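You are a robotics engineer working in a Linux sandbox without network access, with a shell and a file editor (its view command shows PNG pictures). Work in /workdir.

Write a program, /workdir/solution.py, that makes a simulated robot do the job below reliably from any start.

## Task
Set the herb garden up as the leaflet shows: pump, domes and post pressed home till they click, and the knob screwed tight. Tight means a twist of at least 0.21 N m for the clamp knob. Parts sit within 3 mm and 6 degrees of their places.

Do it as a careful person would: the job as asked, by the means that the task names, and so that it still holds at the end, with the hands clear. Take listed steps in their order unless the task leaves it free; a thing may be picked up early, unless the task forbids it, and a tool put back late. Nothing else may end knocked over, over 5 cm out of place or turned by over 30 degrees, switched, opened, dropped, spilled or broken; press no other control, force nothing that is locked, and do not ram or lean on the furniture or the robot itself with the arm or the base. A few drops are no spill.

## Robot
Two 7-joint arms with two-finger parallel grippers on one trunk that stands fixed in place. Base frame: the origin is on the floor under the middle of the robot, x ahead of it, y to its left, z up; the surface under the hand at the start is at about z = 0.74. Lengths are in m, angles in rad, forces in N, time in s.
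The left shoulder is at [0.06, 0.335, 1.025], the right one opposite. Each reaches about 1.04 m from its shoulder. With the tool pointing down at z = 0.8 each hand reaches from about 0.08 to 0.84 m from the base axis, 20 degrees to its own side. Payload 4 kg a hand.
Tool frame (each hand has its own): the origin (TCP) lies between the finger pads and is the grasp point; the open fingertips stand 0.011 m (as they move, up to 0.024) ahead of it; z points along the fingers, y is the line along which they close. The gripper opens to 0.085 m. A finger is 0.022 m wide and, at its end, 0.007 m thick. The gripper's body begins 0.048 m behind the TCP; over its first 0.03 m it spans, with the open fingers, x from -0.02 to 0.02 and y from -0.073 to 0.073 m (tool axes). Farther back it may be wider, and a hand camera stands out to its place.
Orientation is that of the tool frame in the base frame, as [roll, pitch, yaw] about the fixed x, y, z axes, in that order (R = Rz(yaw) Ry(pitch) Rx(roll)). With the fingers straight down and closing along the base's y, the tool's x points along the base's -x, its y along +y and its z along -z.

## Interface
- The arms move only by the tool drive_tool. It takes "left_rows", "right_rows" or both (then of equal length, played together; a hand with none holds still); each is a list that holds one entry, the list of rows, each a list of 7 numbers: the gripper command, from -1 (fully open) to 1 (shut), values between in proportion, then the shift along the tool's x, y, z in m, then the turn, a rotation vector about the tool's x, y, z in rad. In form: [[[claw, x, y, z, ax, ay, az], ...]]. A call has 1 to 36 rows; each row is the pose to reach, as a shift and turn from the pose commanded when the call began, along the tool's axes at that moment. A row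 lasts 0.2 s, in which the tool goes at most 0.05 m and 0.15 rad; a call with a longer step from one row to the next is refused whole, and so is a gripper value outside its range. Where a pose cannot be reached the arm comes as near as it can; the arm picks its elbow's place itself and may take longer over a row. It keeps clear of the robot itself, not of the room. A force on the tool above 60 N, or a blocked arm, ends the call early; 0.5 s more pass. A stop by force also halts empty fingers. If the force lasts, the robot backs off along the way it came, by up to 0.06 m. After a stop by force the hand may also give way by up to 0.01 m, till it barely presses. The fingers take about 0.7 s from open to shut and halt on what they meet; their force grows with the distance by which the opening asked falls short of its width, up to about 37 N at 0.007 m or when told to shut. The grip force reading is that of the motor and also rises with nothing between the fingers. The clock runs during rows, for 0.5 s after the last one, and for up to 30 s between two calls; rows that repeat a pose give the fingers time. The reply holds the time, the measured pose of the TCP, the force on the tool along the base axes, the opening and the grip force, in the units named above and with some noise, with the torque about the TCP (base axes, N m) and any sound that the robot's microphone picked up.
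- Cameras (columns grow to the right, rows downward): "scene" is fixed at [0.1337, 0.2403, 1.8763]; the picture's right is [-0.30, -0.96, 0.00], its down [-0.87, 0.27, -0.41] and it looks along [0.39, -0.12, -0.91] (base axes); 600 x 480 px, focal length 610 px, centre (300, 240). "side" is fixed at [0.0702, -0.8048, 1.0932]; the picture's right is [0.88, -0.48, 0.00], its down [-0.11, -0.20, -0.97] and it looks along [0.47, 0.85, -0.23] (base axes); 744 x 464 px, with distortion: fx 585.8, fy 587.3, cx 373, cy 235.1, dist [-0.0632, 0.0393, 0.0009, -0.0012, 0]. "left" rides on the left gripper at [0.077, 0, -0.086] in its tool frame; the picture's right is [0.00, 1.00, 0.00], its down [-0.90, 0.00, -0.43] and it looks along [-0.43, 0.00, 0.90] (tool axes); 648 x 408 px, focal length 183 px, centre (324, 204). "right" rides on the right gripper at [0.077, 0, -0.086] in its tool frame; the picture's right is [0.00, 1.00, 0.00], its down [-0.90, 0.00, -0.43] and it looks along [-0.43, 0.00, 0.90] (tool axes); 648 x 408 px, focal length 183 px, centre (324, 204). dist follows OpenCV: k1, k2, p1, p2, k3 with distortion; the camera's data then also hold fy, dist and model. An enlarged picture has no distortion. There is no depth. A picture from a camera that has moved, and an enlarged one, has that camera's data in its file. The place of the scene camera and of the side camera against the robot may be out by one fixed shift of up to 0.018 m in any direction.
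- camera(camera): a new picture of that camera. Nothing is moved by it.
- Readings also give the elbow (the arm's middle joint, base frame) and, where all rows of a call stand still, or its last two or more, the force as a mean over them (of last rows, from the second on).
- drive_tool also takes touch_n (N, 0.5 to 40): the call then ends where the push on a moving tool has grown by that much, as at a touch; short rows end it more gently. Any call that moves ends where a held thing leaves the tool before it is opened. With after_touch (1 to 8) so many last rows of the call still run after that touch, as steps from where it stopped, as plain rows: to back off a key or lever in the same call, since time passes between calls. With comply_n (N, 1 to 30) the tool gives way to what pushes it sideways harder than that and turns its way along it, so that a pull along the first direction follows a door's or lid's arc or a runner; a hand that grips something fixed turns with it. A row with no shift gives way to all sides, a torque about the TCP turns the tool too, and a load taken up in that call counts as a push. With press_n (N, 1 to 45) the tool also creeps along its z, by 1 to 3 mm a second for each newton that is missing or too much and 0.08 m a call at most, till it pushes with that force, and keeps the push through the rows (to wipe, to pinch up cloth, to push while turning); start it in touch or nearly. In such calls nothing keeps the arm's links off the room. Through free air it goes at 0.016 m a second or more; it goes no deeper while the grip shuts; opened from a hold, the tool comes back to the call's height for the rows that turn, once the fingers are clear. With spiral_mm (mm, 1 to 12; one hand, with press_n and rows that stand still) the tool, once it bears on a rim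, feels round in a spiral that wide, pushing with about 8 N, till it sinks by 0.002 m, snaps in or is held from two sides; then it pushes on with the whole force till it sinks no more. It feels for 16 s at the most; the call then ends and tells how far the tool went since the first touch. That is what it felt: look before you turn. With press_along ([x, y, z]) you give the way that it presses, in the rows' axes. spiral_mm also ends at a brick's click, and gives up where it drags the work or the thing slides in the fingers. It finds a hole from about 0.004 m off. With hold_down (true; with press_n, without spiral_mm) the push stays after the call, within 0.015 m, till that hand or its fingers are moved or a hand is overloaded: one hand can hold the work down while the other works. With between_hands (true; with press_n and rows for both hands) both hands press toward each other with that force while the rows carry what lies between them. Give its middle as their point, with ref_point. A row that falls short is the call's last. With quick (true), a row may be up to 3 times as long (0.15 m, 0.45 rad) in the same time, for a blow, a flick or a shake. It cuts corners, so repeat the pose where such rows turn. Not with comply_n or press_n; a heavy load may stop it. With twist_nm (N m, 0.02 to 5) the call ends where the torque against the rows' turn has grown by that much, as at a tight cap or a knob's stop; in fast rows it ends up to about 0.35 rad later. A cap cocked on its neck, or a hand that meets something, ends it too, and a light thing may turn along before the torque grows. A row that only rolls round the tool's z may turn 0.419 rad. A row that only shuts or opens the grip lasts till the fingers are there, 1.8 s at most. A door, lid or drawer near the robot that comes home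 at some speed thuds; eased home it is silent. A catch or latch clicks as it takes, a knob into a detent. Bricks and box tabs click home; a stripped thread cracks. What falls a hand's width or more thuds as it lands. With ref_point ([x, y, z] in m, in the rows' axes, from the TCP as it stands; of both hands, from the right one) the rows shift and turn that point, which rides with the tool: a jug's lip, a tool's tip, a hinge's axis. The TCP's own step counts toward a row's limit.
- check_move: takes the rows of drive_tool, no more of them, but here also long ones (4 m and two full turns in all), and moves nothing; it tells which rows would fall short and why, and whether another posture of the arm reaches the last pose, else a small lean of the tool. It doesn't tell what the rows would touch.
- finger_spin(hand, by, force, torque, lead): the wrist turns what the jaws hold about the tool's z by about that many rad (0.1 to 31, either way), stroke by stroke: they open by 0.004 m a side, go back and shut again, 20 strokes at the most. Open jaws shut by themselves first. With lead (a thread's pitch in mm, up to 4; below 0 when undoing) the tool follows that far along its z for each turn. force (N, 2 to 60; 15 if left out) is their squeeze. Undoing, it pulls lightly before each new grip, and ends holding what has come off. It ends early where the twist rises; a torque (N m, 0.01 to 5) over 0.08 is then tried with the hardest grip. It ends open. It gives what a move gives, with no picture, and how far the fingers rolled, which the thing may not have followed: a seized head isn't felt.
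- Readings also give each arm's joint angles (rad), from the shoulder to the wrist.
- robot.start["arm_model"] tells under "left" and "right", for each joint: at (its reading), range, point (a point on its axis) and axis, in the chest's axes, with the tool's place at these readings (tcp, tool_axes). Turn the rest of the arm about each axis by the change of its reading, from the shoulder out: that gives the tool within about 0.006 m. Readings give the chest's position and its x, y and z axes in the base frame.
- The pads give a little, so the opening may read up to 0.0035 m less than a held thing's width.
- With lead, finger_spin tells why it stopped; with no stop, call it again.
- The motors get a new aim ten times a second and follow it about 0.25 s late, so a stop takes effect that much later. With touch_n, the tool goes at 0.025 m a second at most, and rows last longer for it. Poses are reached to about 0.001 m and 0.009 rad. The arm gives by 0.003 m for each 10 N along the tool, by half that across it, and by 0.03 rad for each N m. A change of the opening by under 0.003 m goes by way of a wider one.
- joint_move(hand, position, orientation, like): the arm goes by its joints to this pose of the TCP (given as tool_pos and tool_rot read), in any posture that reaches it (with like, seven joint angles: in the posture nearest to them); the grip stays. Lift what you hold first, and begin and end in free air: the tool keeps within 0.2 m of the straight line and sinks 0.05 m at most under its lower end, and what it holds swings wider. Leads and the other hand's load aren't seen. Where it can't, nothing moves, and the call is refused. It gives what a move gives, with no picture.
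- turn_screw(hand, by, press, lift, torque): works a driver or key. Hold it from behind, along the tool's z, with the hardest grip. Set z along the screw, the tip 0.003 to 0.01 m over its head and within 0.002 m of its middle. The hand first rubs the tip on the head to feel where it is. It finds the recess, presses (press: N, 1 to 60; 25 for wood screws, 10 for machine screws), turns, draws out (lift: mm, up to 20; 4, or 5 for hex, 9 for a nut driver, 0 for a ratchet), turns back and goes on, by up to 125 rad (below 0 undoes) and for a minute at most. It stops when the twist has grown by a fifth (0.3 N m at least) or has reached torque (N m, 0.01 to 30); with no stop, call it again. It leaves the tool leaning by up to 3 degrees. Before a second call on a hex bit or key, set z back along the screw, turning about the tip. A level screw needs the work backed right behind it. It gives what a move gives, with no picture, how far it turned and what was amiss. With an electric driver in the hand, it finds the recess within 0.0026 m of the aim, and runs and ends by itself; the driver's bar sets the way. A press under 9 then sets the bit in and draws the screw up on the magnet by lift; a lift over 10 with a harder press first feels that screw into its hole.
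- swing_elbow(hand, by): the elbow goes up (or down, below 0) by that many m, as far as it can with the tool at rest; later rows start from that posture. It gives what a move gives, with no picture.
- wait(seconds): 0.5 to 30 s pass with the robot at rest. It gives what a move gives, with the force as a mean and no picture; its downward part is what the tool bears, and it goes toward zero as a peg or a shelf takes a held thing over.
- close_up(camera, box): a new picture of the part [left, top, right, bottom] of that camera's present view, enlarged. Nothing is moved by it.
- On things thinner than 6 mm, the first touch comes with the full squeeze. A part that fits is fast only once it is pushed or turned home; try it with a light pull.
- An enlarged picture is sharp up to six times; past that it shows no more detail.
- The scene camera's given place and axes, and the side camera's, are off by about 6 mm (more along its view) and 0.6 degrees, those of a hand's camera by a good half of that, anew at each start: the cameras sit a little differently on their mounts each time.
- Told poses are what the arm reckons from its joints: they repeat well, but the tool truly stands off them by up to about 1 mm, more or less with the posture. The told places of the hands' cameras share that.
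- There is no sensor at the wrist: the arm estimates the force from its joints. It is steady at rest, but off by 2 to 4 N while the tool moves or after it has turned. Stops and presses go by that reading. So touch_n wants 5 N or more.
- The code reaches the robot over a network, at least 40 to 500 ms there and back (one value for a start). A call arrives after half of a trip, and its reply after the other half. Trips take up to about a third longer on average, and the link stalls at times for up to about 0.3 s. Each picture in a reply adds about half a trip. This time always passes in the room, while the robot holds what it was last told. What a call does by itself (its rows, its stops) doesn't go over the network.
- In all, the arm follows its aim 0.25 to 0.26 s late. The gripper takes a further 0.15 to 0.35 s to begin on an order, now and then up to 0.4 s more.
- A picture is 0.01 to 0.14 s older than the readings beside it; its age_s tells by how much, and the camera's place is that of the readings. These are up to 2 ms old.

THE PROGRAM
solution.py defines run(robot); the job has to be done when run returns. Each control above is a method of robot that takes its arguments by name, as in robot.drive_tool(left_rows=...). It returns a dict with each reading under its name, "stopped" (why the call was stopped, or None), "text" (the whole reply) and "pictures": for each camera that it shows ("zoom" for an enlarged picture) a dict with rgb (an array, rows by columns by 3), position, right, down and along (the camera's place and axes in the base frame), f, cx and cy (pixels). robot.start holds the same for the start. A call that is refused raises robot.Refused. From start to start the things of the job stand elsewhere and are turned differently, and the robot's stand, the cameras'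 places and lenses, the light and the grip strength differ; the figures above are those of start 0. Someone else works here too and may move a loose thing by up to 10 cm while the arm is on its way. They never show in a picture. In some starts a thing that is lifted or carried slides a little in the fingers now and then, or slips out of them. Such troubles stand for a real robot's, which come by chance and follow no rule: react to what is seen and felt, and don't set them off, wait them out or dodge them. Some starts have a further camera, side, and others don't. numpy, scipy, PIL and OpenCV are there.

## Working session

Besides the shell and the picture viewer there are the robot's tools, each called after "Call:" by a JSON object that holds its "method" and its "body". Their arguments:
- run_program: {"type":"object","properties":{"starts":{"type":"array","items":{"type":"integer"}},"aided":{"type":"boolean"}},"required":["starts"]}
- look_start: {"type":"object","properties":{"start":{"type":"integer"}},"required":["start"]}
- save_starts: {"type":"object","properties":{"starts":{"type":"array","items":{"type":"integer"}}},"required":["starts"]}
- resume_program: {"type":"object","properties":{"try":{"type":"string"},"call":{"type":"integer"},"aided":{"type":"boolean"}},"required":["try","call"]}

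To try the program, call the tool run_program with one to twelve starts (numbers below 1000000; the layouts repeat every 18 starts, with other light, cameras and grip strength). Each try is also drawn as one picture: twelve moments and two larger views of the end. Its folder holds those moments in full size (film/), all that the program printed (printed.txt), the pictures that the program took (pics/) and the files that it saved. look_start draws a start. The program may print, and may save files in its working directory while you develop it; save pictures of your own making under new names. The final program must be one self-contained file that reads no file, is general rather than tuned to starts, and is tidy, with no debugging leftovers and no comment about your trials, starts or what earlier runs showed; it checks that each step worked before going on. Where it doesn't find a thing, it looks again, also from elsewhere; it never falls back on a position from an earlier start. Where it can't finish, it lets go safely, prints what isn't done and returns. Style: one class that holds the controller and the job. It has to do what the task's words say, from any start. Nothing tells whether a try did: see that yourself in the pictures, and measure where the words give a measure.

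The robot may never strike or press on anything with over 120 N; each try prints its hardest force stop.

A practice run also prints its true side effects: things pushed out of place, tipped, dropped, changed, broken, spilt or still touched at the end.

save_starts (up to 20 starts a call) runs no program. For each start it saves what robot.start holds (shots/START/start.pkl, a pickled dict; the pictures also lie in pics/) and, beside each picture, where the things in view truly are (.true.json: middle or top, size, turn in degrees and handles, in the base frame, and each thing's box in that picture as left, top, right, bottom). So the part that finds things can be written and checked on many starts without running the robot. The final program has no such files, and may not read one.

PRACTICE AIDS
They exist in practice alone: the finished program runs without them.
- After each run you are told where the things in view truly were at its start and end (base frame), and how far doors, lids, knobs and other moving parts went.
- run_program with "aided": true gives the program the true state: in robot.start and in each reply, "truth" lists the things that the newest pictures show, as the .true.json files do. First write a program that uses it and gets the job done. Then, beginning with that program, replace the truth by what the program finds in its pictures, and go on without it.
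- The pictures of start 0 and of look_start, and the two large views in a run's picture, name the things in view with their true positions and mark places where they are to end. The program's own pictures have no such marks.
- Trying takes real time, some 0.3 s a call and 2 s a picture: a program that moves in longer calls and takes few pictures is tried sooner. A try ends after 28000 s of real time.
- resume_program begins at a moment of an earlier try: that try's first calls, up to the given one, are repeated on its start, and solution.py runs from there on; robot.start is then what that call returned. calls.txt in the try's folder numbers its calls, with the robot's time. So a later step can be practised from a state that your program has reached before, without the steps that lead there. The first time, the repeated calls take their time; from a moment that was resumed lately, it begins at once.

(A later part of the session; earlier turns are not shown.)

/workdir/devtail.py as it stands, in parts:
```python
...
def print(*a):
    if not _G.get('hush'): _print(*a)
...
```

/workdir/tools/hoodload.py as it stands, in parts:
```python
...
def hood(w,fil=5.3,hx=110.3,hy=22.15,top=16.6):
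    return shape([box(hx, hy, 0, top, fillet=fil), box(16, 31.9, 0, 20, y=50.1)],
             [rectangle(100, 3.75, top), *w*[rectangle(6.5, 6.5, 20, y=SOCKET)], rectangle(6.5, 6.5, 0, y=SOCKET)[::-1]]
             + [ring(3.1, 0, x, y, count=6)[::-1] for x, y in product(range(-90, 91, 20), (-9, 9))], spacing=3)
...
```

Call:
{"method": "run_program", "body": {"starts": [66,67,68,69,70,71,72,73,74,75,76,77]}}

```text
start 66: the program ran to its end; ended at 1046 s after 363 calls; force stops 0; side effects: none; picture: runs/038_start66/film.png
truly, at the start (base frame, m): herb garden tank middle [0.674, 0.089, 0.78], turned 97.0 degrees; planting deck middle [0.519, 0.396, 0.746], turned -133.0 degrees; net basket middle [0.354, -0.107, 0.765], turned -2.0 degrees; basil seed plug middle [0.528, 0.176, 0.769], turned -20.0 degrees; net basket middle [0.717, -0.23, 0.765], turned -31.0 degrees; basil seed plug middle [0.453, -0.054, 0.769], turned 52.0 degrees; net basket middle [0.632, -0.359, 0.765], turned -79.0 degrees; basil seed plug middle [0.59, -0.217, 0.769], turned 15.0 degrees; grow light hood middle [0.719, 0.37, 0.75], turned -96.0 degrees; water pump middle [0.587, -0.113, 0.755], turned -30.0 degrees; grow dome middle [0.677, -0.13, 0.76], turned -16.0 degrees; grow dome middle [0.541, -0.353, 0.76], turned -151.0 degrees; grow dome middle [0.722, -0.333, 0.76], turned -153.0 degrees; lamp post middle [0.846, 0.298, 0.847], turned -65.0 degrees; clamp knob middle [0.524, -0.109, 0.75], turned -111.0 degrees
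truly, at the end (base frame, m): herb garden tank middle [0.657, 0.09, 0.78], turned 97.0 degrees; planting deck middle [0.674, 0.092, 0.814], turned -83.0 degrees; net basket middle [0.666, 0.166, 0.809], turned 95.0 degrees; basil seed plug middle [0.665, 0.167, 0.817], turned -13.0 degrees; net basket middle [0.674, 0.093, 0.809], turned -8.0 degrees; basil seed plug middle [0.673, 0.093, 0.817], turned 89.0 degrees; net basket middle [0.683, 0.018, 0.809], turned -43.0 degrees; basil seed plug middle [0.682, 0.019, 0.817], turned 52.0 degrees; grow light hood middle [0.645, 0.089, 0.965], turned 97.0 degrees; water pump middle [0.68, 0.055, 0.763], turned -84.0 degrees; grow dome middle [0.666, 0.166, 0.843], turned -39.0 degrees; grow dome middle [0.683, 0.018, 0.843], turned -84.0 degrees; grow dome middle [0.674, 0.093, 0.843], turned -131.0 degrees; lamp post middle [0.61, 0.085, 0.887], turned -84.0 degrees; clamp knob middle [0.61, 0.085, 0.985], turned -116.0 degrees
Setback: the post slipped out of the fingers
Done: all parts are home and the knob is tight.

start 67: the program ran to its end; ended at 996 s after 340 calls; force stops 0; side effects: none; picture: runs/038_start67/film.png
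truly, at the start (base frame, m): herb garden tank middle [0.642, 0.074, 0.78], turned -90.0 degrees; planting deck middle [0.467, 0.372, 0.746], turned -54.0 degrees; net basket middle [0.504, 0.156, 0.765], turned -143.0 degrees; basil seed plug middle [0.765, 0.109, 0.769], turned -135.0 degrees; net basket middle [0.607, -0.378, 0.765], turned 77.0 degrees; basil seed plug middle [0.755, -0.11, 0.769], turned 119.0 degrees; net basket middle [0.74, -0.222, 0.765], turned 66.0 degrees; basil seed plug middle [0.814, -0.35, 0.769], turned -155.0 degrees; grow light hood middle [0.733, 0.429, 0.75], turned -5.0 degrees; water pump middle [0.348, 0.145, 0.755], turned -90.0 degrees; grow dome middle [0.409, -0.257, 0.76], turned -11.0 degrees; grow dome middle [0.506, 0.04, 0.76], turned 164.0 degrees; grow dome middle [0.556, -0.273, 0.76], turned 154.0 degrees; lamp post middle [0.696, 0.263, 0.847], turned -80.0 degrees; clamp knob middle [0.619, -0.122, 0.75], turned 87.0 degrees; packing block middle [0.696, 0.263, 0.757], turned -80.0 degrees
truly, at the end (base frame, m): herb garden tank middle [0.585, 0.074, 0.78], turned -89.0 degrees; planting deck middle [0.567, 0.073, 0.814], turned -89.0 degrees; net basket middle [0.566, 0.148, 0.809], turned -142.0 degrees; basil seed plug middle [0.566, 0.148, 0.817], turned -164.0 degrees; net basket middle [0.568, -0.002, 0.809], turned 108.0 degrees; basil seed plug middle [0.567, 0.073, 0.817], turned 135.0 degrees; net basket middle [0.568, 0.073, 0.809], turned 67.0 degrees; basil seed plug middle [0.567, -0.002, 0.817], turned -139.0 degrees; grow light hood middle [0.597, 0.074, 0.965], turned -90.0 degrees; water pump middle [0.566, 0.111, 0.763], turned -90.0 degrees; grow dome middle [0.568, 0.073, 0.843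], turned 35.0 degrees; grow dome middle [0.566, 0.148, 0.843], turned 120.0 degrees; grow dome middle [0.568, -0.002, 0.843], turned 155.0 degrees; lamp post middle [0.633, 0.074, 0.887], turned -89.0 degrees; clamp knob middle [0.633, 0.074, 0.985], turned 94.0 degrees
Done: all parts are home and the knob is tight.

start 68: the program ran to its end; ended at 1060 s after 347 calls; force stops 0; side effects: none; picture: runs/038_start68/film.png
truly, at the start (base frame, m): herb garden tank middle [0.637, -0.008, 0.78], turned -2.0 degrees; planting deck middle [0.471, 0.4, 0.746], turned -122.0 degrees; net basket middle [0.683, -0.334, 0.765], turned -68.0 degrees; basil seed plug middle [0.573, 0.165, 0.769], turned -157.0 degrees; net basket middle [0.397, -0.037, 0.765], turned 176.0 degrees; basil seed plug middle [0.777, -0.294, 0.769], turned 12.0 degrees; net basket middle [0.52, -0.188, 0.765], turned 55.0 degrees; basil seed plug middle [0.709, -0.231, 0.769], turned -83.0 degrees; grow light hood middle [0.751, 0.425, 0.75], turned -73.0 degrees; water pump middle [0.475, 0.018, 0.755], turned 179.0 degrees; grow dome middle [0.753, 0.112, 0.76], turned -83.0 degrees; grow dome middle [0.666, -0.164, 0.76], turned -10.0 degrees; grow dome middle [0.57, -0.298, 0.76], turned -99.0 degrees; lamp post middle [0.879, 0.241, 0.847], turned -66.0 degrees; clamp knob middle [0.393, 0.076, 0.75], turned -97.0 degrees
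truly, at the end (base frame, m): herb garden tank middle [0.602, -0.01, 0.78], turned -1.0 degrees; planting deck middle [0.602, -0.028, 0.814], turned 179.0 degrees; net basket middle [0.678, -0.028, 0.809], turned -10.0 degrees; basil seed plug middle [0.529, -0.027, 0.817], turned -158.0 degrees; net basket middle [0.528, -0.027, 0.809], turned -170.0 degrees; basil seed plug middle [0.679, -0.028, 0.817], turned 42.0 degrees; net basket middle [0.603, -0.027, 0.809], turned 114.0 degrees; basil seed plug middle [0.604, -0.026, 0.817], turned -53.0 degrees; grow light hood middle [0.602, 0.002, 0.965], turned -2.0 degrees; water pump middle [0.564, -0.028, 0.763], turned 179.0 degrees; grow dome middle [0.528, -0.027, 0.843], turned -83.0 degrees; grow dome middle [0.603, -0.027, 0.843], turned 80.0 degrees; grow dome middle [0.678, -0.028, 0.843], turned -40.0 degrees; lamp post middle [0.602, 0.038, 0.887], turned 179.0 degrees; clamp knob middle [0.602, 0.038, 0.985], turned -164.0 degrees
Done: all parts are home and the knob is tight.

start 69: the program ran to its end; ended at 978 s after 338 calls; force stops 0; side effects: none; picture: runs/038_start69/film.png
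truly, at the start (base frame, m): herb garden tank middle [0.7, 0.2, 0.78], turned -23.0 degrees; planting deck middle [0.468, 0.412, 0.746], turned 166.0 degrees; net basket middle [0.438, -0.064, 0.765], turned 158.0 degrees; basil seed plug middle [0.731, -0.011, 0.769], turned -159.0 degrees; net basket middle [0.665, -0.332, 0.765], turned 107.0 degrees; basil seed plug middle [0.711, -0.131, 0.769], turned -130.0 degrees; net basket middle [0.526, -0.171, 0.765], turned -37.0 degrees; basil seed plug middle [0.524, 0.032, 0.769], turned 8.0 degrees; grow light hood middle [0.689, 0.471, 0.75], turned -88.0 degrees; water pump middle [0.487, 0.193, 0.755], turned 23.0 degrees; grow dome middle [0.789, -0.122, 0.76], turned -112.0 degrees; grow dome middle [0.409, 0.076, 0.76], turned -110.0 degrees; grow dome middle [0.759, -0.272, 0.76], turned -24.0 degrees; lamp post middle [0.802, 0.381, 0.847], turned -98.0 degrees; clamp knob middle [0.578, -0.033, 0.75], turned 51.0 degrees; packing block middle [0.802, 0.381, 0.757], turned -98.0 degrees
truly, at the end (base frame, m): herb garden tank middle [0.664, 0.2, 0.78], turned -22.0 degrees; planting deck middle [0.659, 0.184, 0.814], turned 159.0 degrees; net basket middle [0.59, 0.211, 0.809], turned -163.0 degrees; basil seed plug middle [0.658, 0.183, 0.817], turned -121.0 degrees; net basket middle [0.728, 0.156, 0.809], turned 101.0 degrees; basil seed plug middle [0.728, 0.156, 0.817], turned -137.0 degrees; net basket middle [0.659, 0.183, 0.809], turned -44.0 degrees; basil seed plug middle [0.589, 0.211, 0.817], turned 17.0 degrees; grow light hood middle [0.669, 0.211, 0.965], turned -22.0 degrees; water pump middle [0.623, 0.197, 0.763], turned 159.0 degrees; grow dome middle [0.659, 0.183, 0.843],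 turned -88.0 degrees; grow dome middle [0.59, 0.211, 0.843], turned -86.0 degrees; grow dome middle [0.728, 0.156, 0.843], turned 46.0 degrees; lamp post middle [0.682, 0.245, 0.887], turned -112.0 degrees; clamp knob middle [0.682, 0.245, 0.985], turned 90.0 degrees
Done: all parts are home and the knob is tight.

start 70: the program ran to its end; ended at 1029 s after 309 calls; force stops 0; side effects: none; picture: runs/038_start70/film.png
truly, at the start (base frame, m): herb garden tank middle [0.666, 0.118, 0.78], turned -6.0 degrees; planting deck middle [0.43, 0.38, 0.746], turned 5.0 degrees; net basket middle [0.449, -0.112, 0.765], turned -156.0 degrees; basil seed plug middle [0.477, -0.021, 0.769], turned -58.0 degrees; net basket middle [0.477, -0.21, 0.765], turned -131.0 degrees; basil seed plug middle [0.553, -0.016, 0.769], turned -88.0 degrees; net basket middle [0.506, -0.366, 0.765], turned -48.0 degrees; basil seed plug middle [0.641, -0.4, 0.769], turned -124.0 degrees; grow light hood middle [0.694, 0.434, 0.75], turned 6.0 degrees; water pump middle [0.666, -0.075, 0.755], turned -144.0 degrees; grow dome middle [0.771, -0.041, 0.76], turned 29.0 degrees; grow dome middle [0.701, -0.247, 0.76], turned -107.0 degrees; grow dome middle [0.791, -0.189, 0.76], turned -172.0 degrees; lamp post middle [0.676, 0.284, 0.847], turned -94.0 degrees; clamp knob middle [0.515, 0.263, 0.75], turned 40.0 degrees; packing block middle [0.676, 0.284, 0.757], turned -94.0 degrees
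truly, at the end (base frame, m): herb garden tank middle [0.666, 0.118, 0.78], turned -6.0 degrees; planting deck middle [0.664, 0.1, 0.814], turned 174.0 degrees; net basket middle [0.589, 0.108, 0.809], turned -132.0 degrees; basil seed plug middle [0.664, 0.101, 0.817], turned -34.0 degrees; net basket middle [0.664, 0.101, 0.809], turned -107.0 degrees; basil seed plug middle [0.588, 0.109, 0.817], turned -95.0 degrees; net basket middle [0.738, 0.093, 0.809], turned -54.0 degrees; basil seed plug middle [0.738, 0.093, 0.817], turned -115.0 degrees; grow light hood middle [0.667, 0.13, 0.965], turned -7.0 degrees; water pump middle [0.627, 0.104, 0.763], turned 173.0 degrees; grow dome middle [0.589, 0.108, 0.843], turned 37.0 degrees; grow dome middle [0.738, 0.093, 0.843], turned -114.0 degrees; grow dome middle [0.664, 0.101, 0.843], turned -164.0 degrees; lamp post middle [0.671, 0.166, 0.887], turned -96.0 degrees; clamp knob middle [0.671, 0.166, 0.985], turned 111.0 degrees
Done: all parts are home and the knob is tight.

start 71: the program ran to its end; ended at 969 s after 342 calls; force stops 0; side effects: none; picture: runs/038_start71/film.png
truly, at the start (base frame, m): herb garden tank middle [0.688, 0.26, 0.78], turned -90.0 degrees; planting deck middle [0.432, 0.525, 0.746], turned 20.0 degrees; net basket middle [0.807, 0.255, 0.765], turned 101.0 degrees; basil seed plug middle [0.491, -0.01, 0.769], turned 135.0 degrees; net basket middle [0.557, 0.267, 0.765], turned -165.0 degrees; basil seed plug middle [0.516, 0.062, 0.769], turned -33.0 degrees; net basket middle [0.575, -0.036, 0.765], turned 31.0 degrees; basil seed plug middle [0.778, -0.188, 0.769], turned -103.0 degrees; grow light hood middle [0.775, 0.626, 0.75],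 turned -97.0 degrees; water pump middle [0.5, 0.389, 0.755], turned -133.0 degrees; grow dome middle [0.362, -0.05, 0.76], turned -140.0 degrees; grow dome middle [0.789, 0.073, 0.76], turned 95.0 degrees; grow dome middle [0.677, 0.019, 0.76], turned -3.0 degrees; lamp post middle [0.736, 0.444, 0.847], turned -77.0 degrees; clamp knob middle [0.462, 0.267, 0.75], turned 59.0 degrees; packing block middle [0.736, 0.444, 0.757], turned -77.0 degrees
truly, at the end (base frame, m): herb garden tank middle [0.631, 0.258, 0.78], turned -90.0 degrees; planting deck middle [0.613, 0.258, 0.814], turned -91.0 degrees; net basket middle [0.613, 0.257, 0.809], turned 71.0 degrees; basil seed plug middle [0.614, 0.257, 0.817], turned 164.0 degrees; net basket middle [0.614, 0.332, 0.809], turned -166.0 degrees; basil seed plug middle [0.615, 0.332, 0.817], turned -19.0 degrees; net basket middle [0.613, 0.183, 0.809], turned 48.0 degrees; basil seed plug middle [0.612, 0.184, 0.817], turned -60.0 degrees; grow light hood middle [0.643, 0.258, 0.965], turned -91.0 degrees; water pump middle [0.613, 0.295, 0.763], turned -90.0 degrees; grow dome middle [0.613, 0.183, 0.843], turned -89.0 degrees; grow dome middle [0.614, 0.332, 0.843], turned 65.0 degrees; grow dome middle [0.613, 0.257, 0.843], turned -4.0 degrees; lamp post middle [0.679, 0.258, 0.887], turned -90.0 degrees; clamp knob middle [0.679, 0.258, 0.985], turned 81.0 degrees
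Setback: the fingers did not get hold of the dome
Done: all parts are home and the knob is tight.

start 72: the program ran to its end; ended at 996 s after 356 calls; force stops 0; side effects: none; picture: runs/038_start72/film.png
truly, at the start (base frame, m): herb garden tank middle [0.664, 0.054, 0.78], turned -110.0 degrees; planting deck middle [0.439, 0.265, 0.746], turned -105.0 degrees; net basket middle [0.426, -0.295, 0.765], turned 106.0 degrees; basil seed plug middle [0.716, -0.123, 0.769], turned -72.0 degrees; net basket middle [0.499, -0.051, 0.765], turned -159.0 degrees; basil seed plug middle [0.661, -0.217, 0.769], turned 20.0 degrees; net basket middle [0.393, -0.089, 0.765], turned 159.0 degrees; basil seed plug middle [0.744, -0.195, 0.769], turned -84.0 degrees; grow light hood middle [0.79, 0.466, 0.75], turned 12.0 degrees; water pump middle [0.622, 0.377, 0.755], turned 40.0 degrees; grow dome middle [0.563, -0.15, 0.76], turned 59.0 degrees; grow dome middle [0.448, 0.039, 0.76], turned 65.0 degrees; grow dome middle [0.875, -0.186, 0.76], turned 180.0 degrees; lamp post middle [0.705, 0.262, 0.847], turned -91.0 degrees; clamp knob middle [0.798, -0.122, 0.75], turned -91.0 degrees; packing block middle [0.705, 0.262, 0.757], turned -91.0 degrees
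truly, at the end (base frame, m): herb garden tank middle [0.58, 0.074, 0.78], turned -111.0 degrees; planting deck middle [0.564, 0.081, 0.814], turned -111.0 degrees; net basket middle [0.538, 0.011, 0.809], turned 100.0 degrees; basil seed plug middle [0.592, 0.152, 0.817], turned -33.0 degrees; net basket middle [0.592, 0.151, 0.809], turned -165.0 degrees; basil seed plug middle [0.538, 0.012, 0.817], turned 119.0 degrees; net basket middle [0.565, 0.081, 0.809], turned -177.0 degrees; basil seed plug middle [0.566, 0.082, 0.817], turned -60.0 degrees; grow light hood middle [0.591, 0.069, 0.965], turned -111.0 degrees; water pump middle [0.576, 0.115, 0.763], turned 69.0 degrees; grow dome middle [0.565, 0.081, 0.843], turned 68.0 degrees; grow dome middle [0.592, 0.151, 0.843], turned 89.0 degrees; grow dome middle [0.538, 0.011, 0.843], turned 129.0 degrees; lamp post middle [0.625, 0.057, 0.887], turned -111.0 degrees; clamp knob middle [0.625, 0.057, 0.985], turned -137.0 degrees
Done: all parts are home and the knob is tight.

start 73: the program ran to its end; ended at 1161 s after 367 calls; force stops 0; side effects: none; picture: runs/038_start73/film.png
truly, at the start (base frame, m): herb garden tank middle [0.732, 0.104, 0.78], turned 74.0 degrees; planting deck middle [0.418, 0.284, 0.746], turned -115.0 degrees; net basket middle [0.632, -0.254, 0.765], turned -133.0 degrees; basil seed plug middle [0.536, 0.122, 0.769], turned 164.0 degrees; net basket middle [0.373, -0.036, 0.765], turned -47.0 degrees; basil seed plug middle [0.873, -0.329, 0.769], turned -135.0 degrees; net basket middle [0.749, -0.233, 0.765], turned -175.0 degrees; basil seed plug middle [0.669, -0.144, 0.769], turned -57.0 degrees; grow light hood middle [0.692, 0.419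, 0.75], turned -79.0 degrees; water pump middle [0.574, 0.004, 0.755], turned -105.0 degrees; grow dome middle [0.579, -0.082, 0.76], turned 18.0 degrees; grow dome middle [0.781, -0.38, 0.76], turned 117.0 degrees; grow dome middle [0.493, -0.271, 0.76], turned 7.0 degrees; lamp post middle [0.822, 0.344, 0.847], turned -93.0 degrees; clamp knob middle [0.719, -0.086, 0.75], turned 0.0 degrees
truly, at the end (base frame, m): herb garden tank middle [0.673, 0.112, 0.78], turned 85.0 degrees; planting deck middle [0.692, 0.111, 0.814], turned -95.0 degrees; net basket middle [0.687, 0.037, 0.809], turned -135.0 degrees; basil seed plug middle [0.7, 0.187, 0.817], turned 115.0 degrees; net basket middle [0.699, 0.187, 0.809], turned -82.0 degrees; basil seed plug middle [0.687, 0.038, 0.817], turned -124.0 degrees; net basket middle [0.693, 0.111, 0.809], turned -157.0 degrees; basil seed plug middle [0.693, 0.112, 0.817], turned -79.0 degrees; grow light hood middle [0.661, 0.113, 0.965], turned 84.0 degrees; water pump middle [0.688, 0.073, 0.763], turned -95.0 degrees; grow dome middle [0.699, 0.187, 0.843], turned 23.0 degrees; grow dome middle [0.687, 0.037, 0.843], turned 112.0 degrees; grow dome middle [0.693, 0.111, 0.843], turned 18.0 degrees; lamp post middle [0.626, 0.116, 0.887], turned -95.0 degrees; clamp knob middle [0.626, 0.116, 0.985], turned -62.0 degrees
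Setback: the fingers did not get hold of the basket
Done: all parts are home and the knob is tight.

start 74: the program ran to its end; ended at 1006 s after 383 calls; force stops 0; side effects: none; picture: runs/038_start74/film.png
truly, at the start (base frame, m): herb garden tank middle [0.715, 0.24, 0.78], turned -92.0 degrees; planting deck middle [0.476, 0.422, 0.746], turned 94.0 degrees; net basket middle [0.705, -0.244, 0.765], turned 32.0 degrees; basil seed plug middle [0.512, 0.203, 0.769], turned 106.0 degrees; net basket middle [0.494, 0.106, 0.765], turned 159.0 degrees; basil seed plug middle [0.82, -0.022, 0.769], turned -59.0 degrees; net basket middle [0.521, -0.254, 0.765], turned -136.0 degrees; basil seed plug middle [0.481, -0.016, 0.769], turned 90.0 degrees; grow light hood middle [0.744, 0.538, 0.75], turned -84.0 degrees; water pump middle [0.593, 0.151, 0.755], turned 39.0 degrees; grow dome middle [0.671, -0.066, 0.76], turned -173.0 degrees; grow dome middle [0.694, 0.052, 0.76], turned 10.0 degrees; grow dome middle [0.733, -0.155, 0.76], turned 15.0 degrees; lamp post middle [0.88, 0.441, 0.847], turned -58.0 degrees; clamp knob middle [0.834, 0.222, 0.75], turned -34.0 degrees
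truly, at the end (base frame, m): herb garden tank middle [0.629, 0.242, 0.78], turned -94.0 degrees; planting deck middle [0.611, 0.243, 0.814], turned 86.0 degrees; net basket middle [0.611, 0.242, 0.809], turned 100.0 degrees; basil seed plug middle [0.616, 0.316, 0.817], turned 100.0 degrees; net basket middle [0.616, 0.317, 0.809], turned -162.0 degrees; basil seed plug middle [0.606, 0.168, 0.817], turned -32.0 degrees; net basket middle [0.607, 0.168, 0.809], turned -141.0 degrees; basil seed plug middle [0.611, 0.242, 0.817], turned 144.0 degrees; grow light hood middle [0.642, 0.242, 0.965], turned -94.0 degrees; water pump middle [0.614, 0.281, 0.763], turned 86.0 degrees; grow dome middle [0.611, 0.242, 0.843], turned -178.0 degrees; grow dome middle [0.616, 0.317, 0.843], turned 49.0 degrees; grow dome middle [0.607, 0.168, 0.843], turned 72.0 degrees; lamp post middle [0.677, 0.239, 0.887], turned 175.0 degrees; clamp knob middle [0.677, 0.239, 0.985], turned -27.0 degrees
Setback: the deck slipped out of the fingers
Done: all parts are home and the knob is tight.

start 75: the program ran to its end; ended at 1051 s after 338 calls; force stops 0; side effects: none; picture: runs/038_start75/film.png
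truly, at the start (base frame, m): herb garden tank middle [0.716, 0.056, 0.78], turned -99.0 degrees; planting deck middle [0.511, 0.417, 0.746], turned -88.0 degrees; net basket middle [0.688, -0.133, 0.765], turned -110.0 degrees; basil seed plug middle [0.776, -0.128, 0.769], turned -82.0 degrees; net basket middle [0.649, -0.258, 0.765], turned -47.0 degrees; basil seed plug middle [0.559, -0.238, 0.769], turned -64.0 degrees; net basket middle [0.695, -0.411, 0.765], turned 40.0 degrees; basil seed plug middle [0.492, -0.426, 0.769], turned 66.0 degrees; grow light hood middle [0.655, 0.379, 0.75], turned -85.0 degrees; water pump middle [0.393, -0.104, 0.755], turned -159.0 degrees; grow dome middle [0.776, -0.221, 0.76], turned -168.0 degrees; grow dome middle [0.575, -0.148, 0.76], turned -95.0 degrees; grow dome middle [0.369, -0.233, 0.76], turned 102.0 degrees; lamp post middle [0.797, 0.27, 0.847], turned -86.0 degrees; clamp knob middle [0.572, 0.166, 0.75], turned 77.0 degrees; packing block middle [0.797, 0.27, 0.757], turned -86.0 degrees
truly, at the end (base frame, m): herb garden tank middle [0.582, 0.083, 0.78], turned -99.0 degrees; planting deck middle [0.565, 0.087, 0.814], turned -99.0 degrees; net basket middle [0.578, 0.16, 0.809], turned -88.0 degrees; basil seed plug middle [0.578, 0.161, 0.817], turned -62.0 degrees; net basket middle [0.566, 0.086, 0.809], turned -86.0 degrees; basil seed plug middle [0.567, 0.086, 0.817], turned -54.0 degrees; net basket middle [0.554, 0.012, 0.809], turned 61.0 degrees; basil seed plug middle [0.554, 0.012, 0.817], turned 57.0 degrees; grow light hood middle [0.594, 0.081, 0.965], turned -100.0 degrees; water pump middle [0.57, 0.123, 0.763], turned -99.0 degrees; grow dome middle [0.566, 0.086, 0.843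], turned -162.0 degrees; grow dome middle [0.578, 0.16, 0.843], turned -120.0 degrees; grow dome middle [0.554, 0.012, 0.843], turned -177.0 degrees; lamp post middle [0.629, 0.076, 0.887], turned -99.0 degrees; clamp knob middle [0.629, 0.076, 0.985], turned 88.0 degrees
Done: all parts are home and the knob is tight.

start 76: the program ran to its end; ended at 1009 s after 336 calls; force stops 0; side effects: none; picture: runs/038_start76/film.png
truly, at the start (base frame, m): herb garden tank middle [0.721, 0.081, 0.78], turned -83.0 degrees; planting deck middle [0.494, 0.424, 0.746], turned 83.0 degrees; net basket middle [0.571, -0.081, 0.765], turned 51.0 degrees; basil seed plug middle [0.721, -0.219, 0.769], turned -113.0 degrees; net basket middle [0.4, -0.235, 0.765], turned -59.0 degrees; basil seed plug middle [0.485, -0.266, 0.769], turned -157.0 degrees; net basket middle [0.772, -0.346, 0.765], turned -14.0 degrees; basil seed plug middle [0.913, -0.213, 0.769], turned 77.0 degrees; grow light hood middle [0.695, 0.447, 0.75], turned -109.0 degrees; water pump middle [0.526, 0.118, 0.755], turned 94.0 degrees; grow dome middle [0.444, 0.128, 0.76], turned 174.0 degrees; grow dome middle [0.466, -0.121, 0.76], turned -38.0 degrees; grow dome middle [0.782, -0.106, 0.76], turned -39.0 degrees; lamp post middle [0.802, 0.273, 0.847], turned -96.0 degrees; clamp knob middle [0.535, 0.215, 0.75], turned 137.0 degrees; packing block middle [0.802, 0.273, 0.757], turned -96.0 degrees
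truly, at the end (base frame, m): herb garden tank middle [0.577, 0.054, 0.78], turned -83.0 degrees; planting deck middle [0.56, 0.052, 0.814], turned 97.0 degrees; net basket middle [0.552, 0.127, 0.809], turned 72.0 degrees; basil seed plug middle [0.561, 0.053, 0.817], turned -76.0 degrees; net basket middle [0.561, 0.052, 0.809], turned -8.0 degrees; basil seed plug middle [0.569, -0.023, 0.817], turned -105.0 degrees; net basket middle [0.569, -0.023, 0.809], turned -7.0 degrees; basil seed plug middle [0.552, 0.127, 0.817], turned 84.0 degrees; grow light hood middle [0.589, 0.056, 0.965], turned -84.0 degrees; water pump middle [0.555, 0.09, 0.763], turned 97.0 degrees; grow dome middle [0.552, 0.127, 0.843], turned 150.0 degrees; grow dome middle [0.569, -0.023, 0.843], turned -16.0 degrees; grow dome middle [0.561, 0.052, 0.843], turned -31.0 degrees; lamp post middle [0.625, 0.06, 0.887], turned -83.0 degrees; clamp knob middle [0.625, 0.06, 0.985], turned -92.0 degrees
Setback: the views of the left camera do not agree
Done: all parts are home and the knob is tight.

start 77: the program ran to its end; ended at 1031 s after 351 calls; force stops 0; side effects: none; picture: runs/038_start77/film.png
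truly, at the start (base frame, m): herb garden tank middle [0.739, 0.143, 0.78], turned -89.0 degrees; planting deck middle [0.45, 0.421, 0.746], turned 147.0 degrees; net basket middle [0.824, -0.057, 0.765], turned 83.0 degrees; basil seed plug middle [0.46, 0.221, 0.769], turned -60.0 degrees; net basket middle [0.595, -0.051, 0.765], turned -124.0 degrees; basil seed plug middle [0.51, 0.044, 0.769], turned 149.0 degrees; net basket middle [0.422, -0.17, 0.765], turned 163.0 degrees; basil seed plug middle [0.723, -0.184, 0.769], turned 152.0 degrees; grow light hood middle [0.759, 0.483, 0.75], turned -112.0 degrees; water pump middle [0.622, 0.143, 0.755], turned -115.0 degrees; grow dome middle [0.64, -0.245, 0.76], turned -137.0 degrees; grow dome middle [0.766, -0.292, 0.76], turned -38.0 degrees; grow dome middle [0.874, -0.201, 0.76], turned 67.0 degrees; lamp post middle [0.864, 0.276, 0.847], turned -82.0 degrees; clamp knob middle [0.655, -0.122, 0.75], turned 8.0 degrees
truly, at the end (base frame, m): herb garden tank middle [0.611, 0.143, 0.78], turned -88.0 degrees; planting deck middle [0.594, 0.143, 0.814], turned 92.0 degrees; net basket middle [0.595, 0.143, 0.809], turned 101.0 degrees; basil seed plug middle [0.594, 0.218, 0.817], turned -43.0 degrees; net basket middle [0.593, 0.219, 0.809], turned -152.0 degrees; basil seed plug middle [0.596, 0.142, 0.817], turned 166.0 degrees; net basket middle [0.597, 0.069, 0.809], turned -151.0 degrees; basil seed plug middle [0.598, 0.069, 0.817], turned -162.0 degrees; grow light hood middle [0.624, 0.143, 0.965], turned -88.0 degrees; water pump middle [0.592, 0.18, 0.763], turned -88.0 degrees; grow dome middle [0.595, 0.143, 0.843], turned -120.0 degrees; grow dome middle [0.597, 0.069, 0.843], turned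 -52.0 degrees; grow dome middle [0.593, 0.219, 0.843], turned 99.0 degrees; lamp post middle [0.659, 0.144, 0.887], turned -88.0 degrees; clamp knob middle [0.659, 0.144, 0.985], turned 12.0 degrees
Done: all parts are home and the knob is tight.
```

```bash
cd /workdir && ls runs/038_start77 runs/038_start77/film | head -40; cat runs/038_start77/printed.txt; ls runs/038_start77/pics | tail -4
```

```text
runs/038_start77:
calls.txt
film
film.png
pics
printed.txt
solution.py

runs/038_start77/film:
00_0s.png
01_41s.png
02_69s.png
03_120s.png
04_155s.png
05_227s.png
06_284s.png
07_396s.png
08_495s.png
09_684s.png
10_895s.png
11_1031s.png
Done: all parts are home and the knob is tight.
387_zoom.json
387_zoom.png
399_zoom.json
399_zoom.png
```

View /workdir/runs/038_start66/film.png

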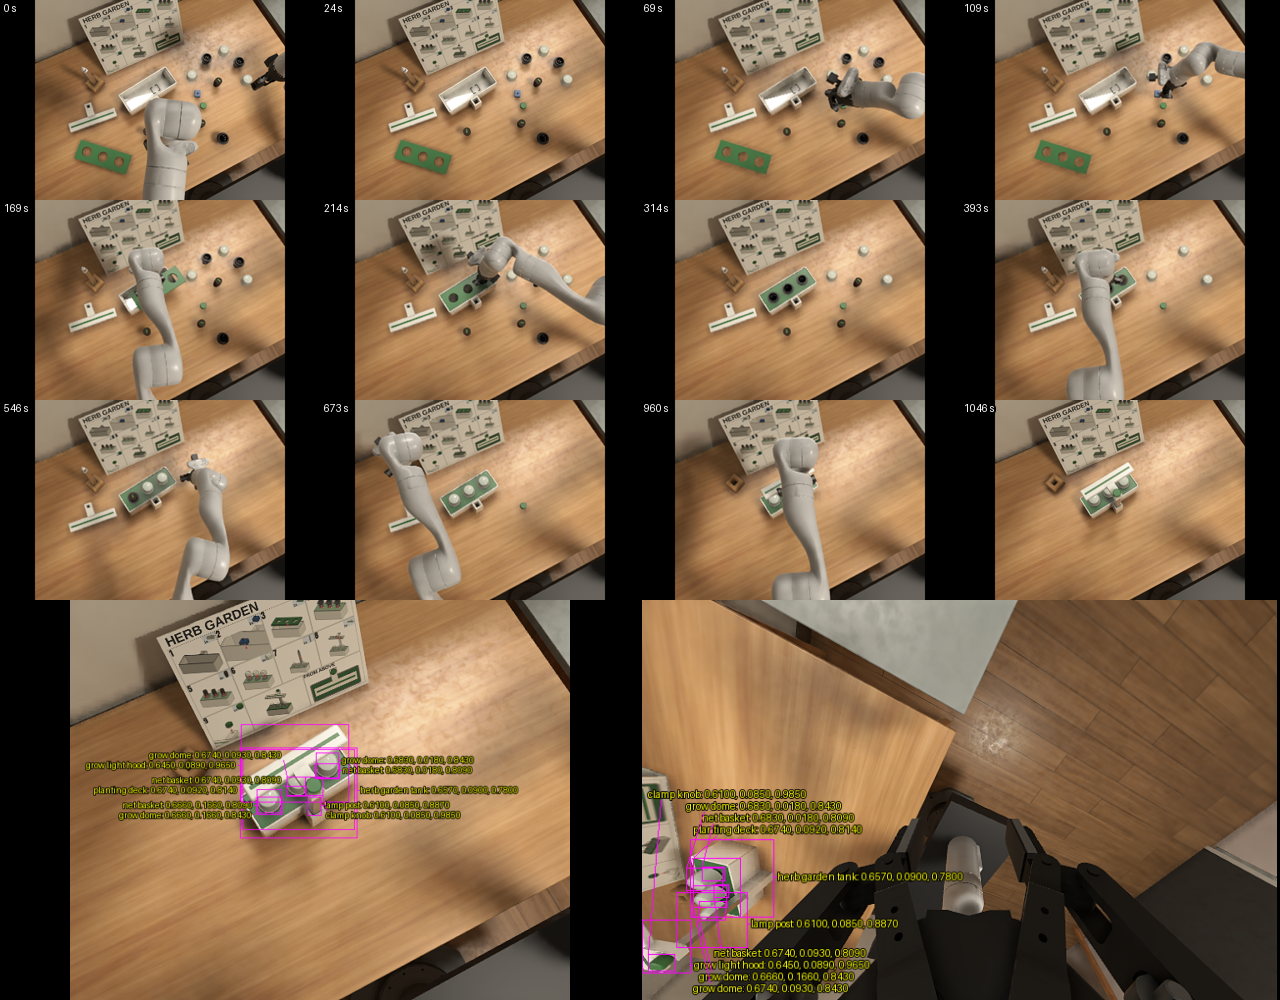

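```bash
cd /workdir && cat > tools/endcheck.py <<'EOF'
"""Rows: start, tank x y yaw, deck x y yaw, 3x(basket xy, plug xy), hood x y yaw, pump x y yaw, 3x dome xy, post x y yaw, knob xy (mm, degrees)."""
import sys,numpy as np
for line in open(sys.argv[1]):
    v=list(map(float,line.split())); s=int(v.pop(0)); g=lambda n:np.array([v.pop(0) for _ in range(n)])
    tank,deck=g(3),g(3); bp=g(12).reshape(3,2,2); hood,pump=g(3),g(3); domes=g(6).reshape(3,2); post,knob=g(3),g(2); assert not v
    R=lambda a:np.array([[np.cos(np.radians(a)),-np.sin(np.radians(a))],[np.sin(np.radians(a)),np.cos(np.radians(a))]])
    T=lambda x,y:tank[:2]+R(tank[2])@(x,y-18.1); d=lambda p,Q:min(np.linalg.norm(p[:2]-q) for q in Q); A=lambda a,k:abs((a-tank[2]+180/k)%(360/k)-180/k)
    H=[T(x,0) for x in(-75,0,75)]; HD=[deck[:2]+R(deck[2])@(x,0) for x in(-75,0,75)]
    vs=dict(pump=d(pump,[T(-37.5,0)]),deck=d(deck,[T(0,0)]),bask=max(d(b,H) for b in bp[:,0]),plug=max(d(b,H) for b in bp[:,1]),dome=max(d(b,H) for b in domes),post=d(post,[T(0,66.1)]),hood=d(hood,[T(0,29.9)]),knob=d(knob,[T(0,66.1)]))
    ho=dict(bask=max(d(b,HD) for b in bp[:,0]),plug=max(d(b,bp[:,0]) for b in bp[:,1]),dome=max(d(b,bp[:,0]) for b in domes))
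    print(s,'vs tank',*['%s %.1f'%kv for kv in vs.items()],'| vs host',*['%s %.1f'%kv for kv in ho.items()],'| max turn %.0f'%max(A(deck[2],2),A(pump[2],2),A(post[2],4),A(hood[2],1)))
EOF
cat > /tmp/e038.txt <<'EOF'
66 657 90 97 674 92 -83 666 166 665 167 674 93 673 93 683 18 682 19 645 89 97 680 55 -84 666 166 683 18 674 93 610 85 -84 610 85
67 585 74 -89 567 73 -89 566 148 566 148 568 -2 567 73 568 73 567 -2 597 74 -90 566 111 -90 568 73 566 148 568 -2 633 74 -89 633 74
68 602 -10 -1 602 -28 179 678 -28 529 -27 528 -27 679 -28 603 -27 604 -26 602 2 -2 564 -28 179 528 -27 603 -27 678 -28 602 38 179 602 38
69 664 200 -22 659 184 159 590 211 658 183 728 156 728 156 659 183 589 211 669 211 -22 623 197 159 659 183 590 211 728 156 682 245 -112 682 245
70 666 118 -6 664 100 174 589 108 664 101 664 101 588 109 738 93 738 93 667 130 -7 627 104 173 589 108 738 93 664 101 671 166 -96 671 166
71 631 258 -90 613 258 -91 613 257 614 257 614 332 615 332 613 183 612 184 643 258 -91 613 295 -90 613 183 614 332 613 257 679 258 -90 679 258
72 580 74 -111 564 81 -111 538 11 592 152 592 151 538 12 565 81 566 82 591 69 -111 576 115 69 565 81 592 151 538 11 625 57 -111 625 57
73 673 112 85 692 111 -95 687 37 700 187 699 187 687 38 693 111 693 112 661 113 84 688 73 -95 699 187 687 37 693 111 626 116 -95 626 116
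74 629 242 -94 611 243 86 611 242 616 316 616 317 606 168 607 168 611 242 642 242 -94 614 281 86 611 242 616 317 607 168 677 239 175 677 239
75 582 83 -99 565 87 -99 578 160 578 161 566 86 567 86 554 12 554 12 594 81 -100 570 123 -99 566 86 578 160 554 12 629 76 -99 629 76
76 577 54 -83 560 52 97 552 127 561 53 561 52 569 -23 569 -23 552 127 589 56 -84 555 90 97 552 127 569 -23 561 52 625 60 -83 625 60
77 611 143 -88 594 143 92 595 143 594 218 593 219 596 142 597 69 598 69 624 143 -88 592 180 -88 595 143 597 69 593 219 659 144 -88 659 144
EOF
python tools/endcheck.py /tmp/e038.txt
```

```text
66 vs tank pump 0.5 deck 1.0 bask 1.2 plug 2.4 dome 1.2 post 1.1 hood 0.5 knob 1.1 | vs host bask 1.2 plug 1.4 dome 0.0 | max turn 1
67 vs tank pump 0.3 deck 0.7 bask 1.3 plug 1.4 dome 1.3 post 0.8 hood 0.3 knob 0.8 | vs host bask 1.0 plug 1.0 dome 0.0 | max turn 1
68 vs tank pump 0.6 deck 0.3 bask 1.9 plug 3.1 dome 1.9 post 0.8 hood 0.3 knob 0.8 | vs host bask 1.7 plug 1.4 dome 0.0 | max turn 1
69 vs tank pump 0.6 deck 1.9 bask 2.3 plug 1.5 dome 2.3 post 0.5 hood 0.6 knob 0.5 | vs host bask 1.5 plug 1.0 dome 0.0 | max turn 1
70 vs tank pump 0.2 deck 0.1 bask 1.1 plug 1.9 dome 1.1 post 0.3 hood 0.4 knob 0.3 | vs host bask 1.0 plug 1.4 dome 0.0 | max turn 1
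71 vs tank pump 0.5 deck 0.1 bask 1.5 plug 2.3 dome 1.5 post 0.0 hood 0.2 knob 0.0 | vs host bask 1.3 plug 1.4 dome 0.0 | max turn 1
72 vs tank pump 0.7 deck 1.0 bask 2.1 plug 3.3 dome 2.1 post 0.3 hood 0.8 knob 0.3 | vs host bask 1.1 plug 1.4 dome 0.0 | max turn 0
73 vs tank pump 0.2 deck 1.1 bask 2.8 plug 3.4 dome 2.8 post 0.8 hood 0.2 knob 0.8 | vs host bask 1.7 plug 1.0 dome 0.0 | max turn 1
74 vs tank pump 0.5 deck 0.3 bask 1.4 plug 2.1 dome 1.4 post 0.4 hood 1.5 knob 0.4 | vs host bask 1.2 plug 1.0 dome 0.0 | max turn 1
75 vs tank pump 0.1 deck 1.5 bask 2.1 plug 2.9 dome 2.1 post 0.7 hood 0.4 knob 0.7 | vs host bask 1.7 plug 1.0 dome 0.0 | max turn 1
76 vs tank pump 1.1 deck 1.0 bask 2.2 plug 2.3 dome 2.2 post 0.4 hood 0.6 knob 0.4 | vs host bask 1.3 plug 1.0 dome 0.0 | max turn 1
77 vs tank pump 0.4 deck 1.3 bask 3.2 plug 3.8 dome 3.2 post 0.7 hood 1.3 knob 0.7 | vs host bask 1.9 plug 1.4 dome 0.0 | max turn 0
```

```bash
cd /workdir && python - <<'EOF'
import pickle
P=pickle.load(open('runs/036_start59/dev.pkl','rb'))
k=sorted(P)[-1]; 
for t in P[k]['truth'][:4]: print(t)
EOF
cat > tools/offs.py <<'EOF'
import pickle,sys,glob,numpy as np
for r in sorted(sum([glob.glob(f'runs/{a}*') for a in sys.argv[1:]],[])):
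    P=pickle.load(open(r+'/dev.pkl','rb')); print('==',r); last={}
    for k in sorted(P):
        T=P[k]['truth']; tk=[t for t in T if 'tank' in t['name']]
        if not tk: continue
        tk=tk[0]; a=np.radians(tk['yaw']); R=np.array([[np.cos(a),-np.sin(a)],[np.sin(a),np.cos(a)]]); c=np.array(tk['centre'][:2])*1000
        row=[]
        for n in('deck','basket','plug'):
            for x in ((0,) if n=='deck' else (-75,0,75)):
                h=c+R@(x,-18.1); L=[(np.array(t['centre'][:2])*1000-h,t['tilt']) for t in T if n in t['name'] and .805<t['centre'][2]<.82]
                L=[l for l in L if np.linalg.norm(l[0])<6]
                row.append('%s(%4.1f %4.1f %d)'%(n[0],*L[0][0],L[0][1]) if L else ' '*14)
        last[len(P[k]['built']),round(c[0]/20)]='%3d n%2d %3.0f %s'%(k,len(P[k]['built']),c[0],' '.join(row))
    for (n,_),s in last.items():
        if n in(3,6,9,12,15): print(s)
EOF
python tools/offs.py 036 037_start64 034_start57 034_start58
```

```text
{'name': 'herb garden tank', 'centre': [0.612, 0.143, 0.78], 'size': [0.25, 0.132, 0.08], 'yaw': -89.0, 'tilt': 0, 'foot_top_z': [0.74, 0.82]}
{'name': 'planting deck', 'centre': [0.595, 0.142, 0.814], 'size': [0.238, 0.084, 0.012], 'yaw': 91.0, 'tilt': 0, 'foot_top_z': [0.808, 0.82]}
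{'name': 'net basket', 'centre': [0.594, 0.142, 0.809], 'size': [0.054, 0.054, 0.05], 'yaw': 99.0, 'tilt': 0, 'foot_top_z': [0.784, 0.834]}
{'name': 'basil seed plug', 'centre': [0.595, 0.216, 0.817], 'size': [0.033, 0.033, 0.058], 'yaw': -45.0, 'tilt': 0, 'foot_top_z': [0.788, 0.846]}
== runs/034_start57
 86 n 3 715 d( 0.9  0.2 0)                               b( 0.6 -0.8 0)                                             
140 n 6 715 d( 1.9 -0.8 0) b( 1.1 -1.9 0) b( 1.9 -0.8 0) b( 0.6 -0.8 0)                               p( 0.6 -1.8 0)
190 n 9 716 d( 0.9 -0.8 0) b( 0.1 -1.9 0) b( 0.9 -0.8 0) b(-0.4 -0.8 0) p( 1.1 -1.9 0) p( 1.9 -1.8 0) p(-0.4 -1.8 0)
249 n12 716 d( 0.9 -0.8 0) b( 1.1 -1.9 0) b( 0.9 -1.8 0) b(-0.4 -1.8 0) p( 1.1 -1.9 0) p( 1.9 -1.8 0) p(-0.4 -1.8 0)
272 n12 582 d( 0.9 -0.8 0) b( 1.1 -1.9 0) b( 0.9 -0.8 0) b( 0.6 -1.8 0) p( 1.1 -1.9 0) p( 1.9 -1.8 0) p( 0.6 -1.8 0)
333 n15 582 d( 0.9 -0.8 0) b( 1.1 -1.9 0) b( 1.9 -0.8 0) b( 0.6 -1.8 0) p( 1.1 -1.9 0) p( 1.9 -1.8 0) p( 0.6 -1.8 0)
== runs/034_start58
 84 n 3 721 d(-0.0 -1.8 0)                               b(-0.2 -1.4 0)                                             
138 n 6 721 d(-0.0 -1.8 0) b( 0.1 -1.2 0) b(-0.0 -1.8 0) b(-0.2 -1.4 0)                               p(-1.2 -1.4 0)
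185 n 9 721 d(-0.0 -1.8 0) b( 0.1 -1.2 0) b(-0.0 -1.8 0) b(-0.2 -1.4 0) p(-0.9 -1.2 0) p(-0.0 -2.8 0) p(-1.2 -1.4 0)
229 n12 721 d(-0.0 -1.8 0) b( 1.1 -1.2 0) b(-0.0 -1.8 0) b(-0.2 -2.4 0) p( 0.1 -1.2 0) p(-0.0 -2.8 0) p(-1.2 -2.4 0)
250 n12 577 d(-0.0 -0.8 0) b( 1.1 -0.2 0) b(-0.0 -0.8 0) b(-0.2 -1.4 0) p( 0.1 -1.2 0) p(-0.0 -1.8 0) p(-1.2 -1.4 0)
314 n15 577 d(-0.0 -0.8 0) b( 1.1 -0.2 0) b(-0.0 -0.8 0) b(-0.2 -1.4 0) p( 0.1 -1.2 0) p(-0.0 -1.8 0) p(-1.2 -1.4 0)
== runs/036_start59
107 n 3 738 d( 1.1 -0.7 0)                               b( 0.8 -0.7 0)                                             
164 n 6 738 d( 0.1 -0.7 0) b( 0.4 -1.7 0) b( 1.1 -0.7 0) b( 0.8 -0.7 0)                               p( 0.8 -0.7 0)
248 n 9 738 d( 0.1 -0.7 0) b( 0.4 -1.7 0) b( 1.1 -0.7 0) b( 0.8 -0.7 0) p( 1.4 -0.7 0) p( 1.1 -1.7 0) p( 0.8 -0.7 0)
298 n12 738 d( 1.1 -0.7 0) b( 1.4 -1.7 0) b( 1.1 -1.7 0) b( 1.8 -0.7 0) p( 2.4 -0.7 0) p( 2.1 -1.7 0) p( 1.8 -0.7 0)
319 n12 612 d( 0.1 -0.7 0) b( 1.4 -1.7 0) b( 0.1 -0.7 0) b(-0.2 -0.7 0) p( 2.4 -1.7 0) p( 0.1 -1.7 0) p(-0.2 -0.7 0)
383 n15 612 d( 1.1 -0.7 0) b( 1.4 -1.7 0) b( 0.1 -0.7 0) b(-0.2 -0.7 0) p( 2.4 -1.7 0) p( 0.1 -1.7 0) p(-0.2 -0.7 0)
== runs/036_start62
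 86 n 3 643 d( 0.1  0.3 0)                               b(-0.2 -0.7 0)                                             
140 n 6 643 d( 0.1  0.3 0) b( 1.4  0.3 0) b( 0.1  1.3 0) b(-0.2  0.3 0)                               p(-0.2  1.3 0)
188 n 9 643 d( 0.1  0.3 0) b( 1.4  0.3 0) b( 0.1  0.3 0) b(-0.2  0.3 0) p( 1.4  0.3 0) p( 1.1  0.3 0) p(-0.2  1.3 0)
254 n12 634 d( 1.1  0.3 0) b( 1.4 -0.7 0) b( 0.1  0.3 0) b( 0.8  0.3 0) p( 1.4 -0.7 0) p( 1.1  0.3 0) p( 0.8  1.3 0)
316 n15 634 d( 1.1 -0.7 0) b( 1.4 -0.7 0) b( 1.1  0.3 0) b( 0.8  0.3 0) p( 2.4 -0.7 0) p( 1.1  0.3 0) p( 0.8  1.3 0)
== runs/037_start64
 92 n 3 740 d( 1.1  0.3 0)                               b( 1.8  0.3 0)                                             
145 n 6 740 d( 1.1 -0.7 0) b( 1.4 -0.7 0) b( 1.1 -0.7 0) b( 1.8 -0.7 0)                               p( 1.8 -0.7 0)
193 n 9 740 d( 1.1 -0.7 0) b( 1.4 -0.7 0) b( 1.1 -0.7 0) b( 1.8 -0.7 0) p( 0.4 -1.7 0) p( 2.1 -0.7 0) p( 1.8 -0.7 0)
256 n12 740 d( 1.1 -0.7 0) b( 1.4 -0.7 0) b( 2.1 -0.7 0) b( 1.8 -0.7 0) p( 1.4 -0.7 0) p( 2.1 -0.7 0) p( 1.8 -0.7 0)
278 n12 606 d( 0.1 -0.7 0) b(-0.6 -0.7 0) b( 0.1  0.3 0) b(-0.2  0.3 0) p( 0.4 -0.7 0) p(-0.9 -0.7 0) p(-0.2  1.3 0)
376 n15 606 d( 0.1 -0.7 0) b( 0.4 -0.7 0) b( 0.1  0.3 0) b(-0.2  0.3 0) p( 0.4 -0.7 0) p( 0.1 -0.7 0) p(-0.2  1.3 0)
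```

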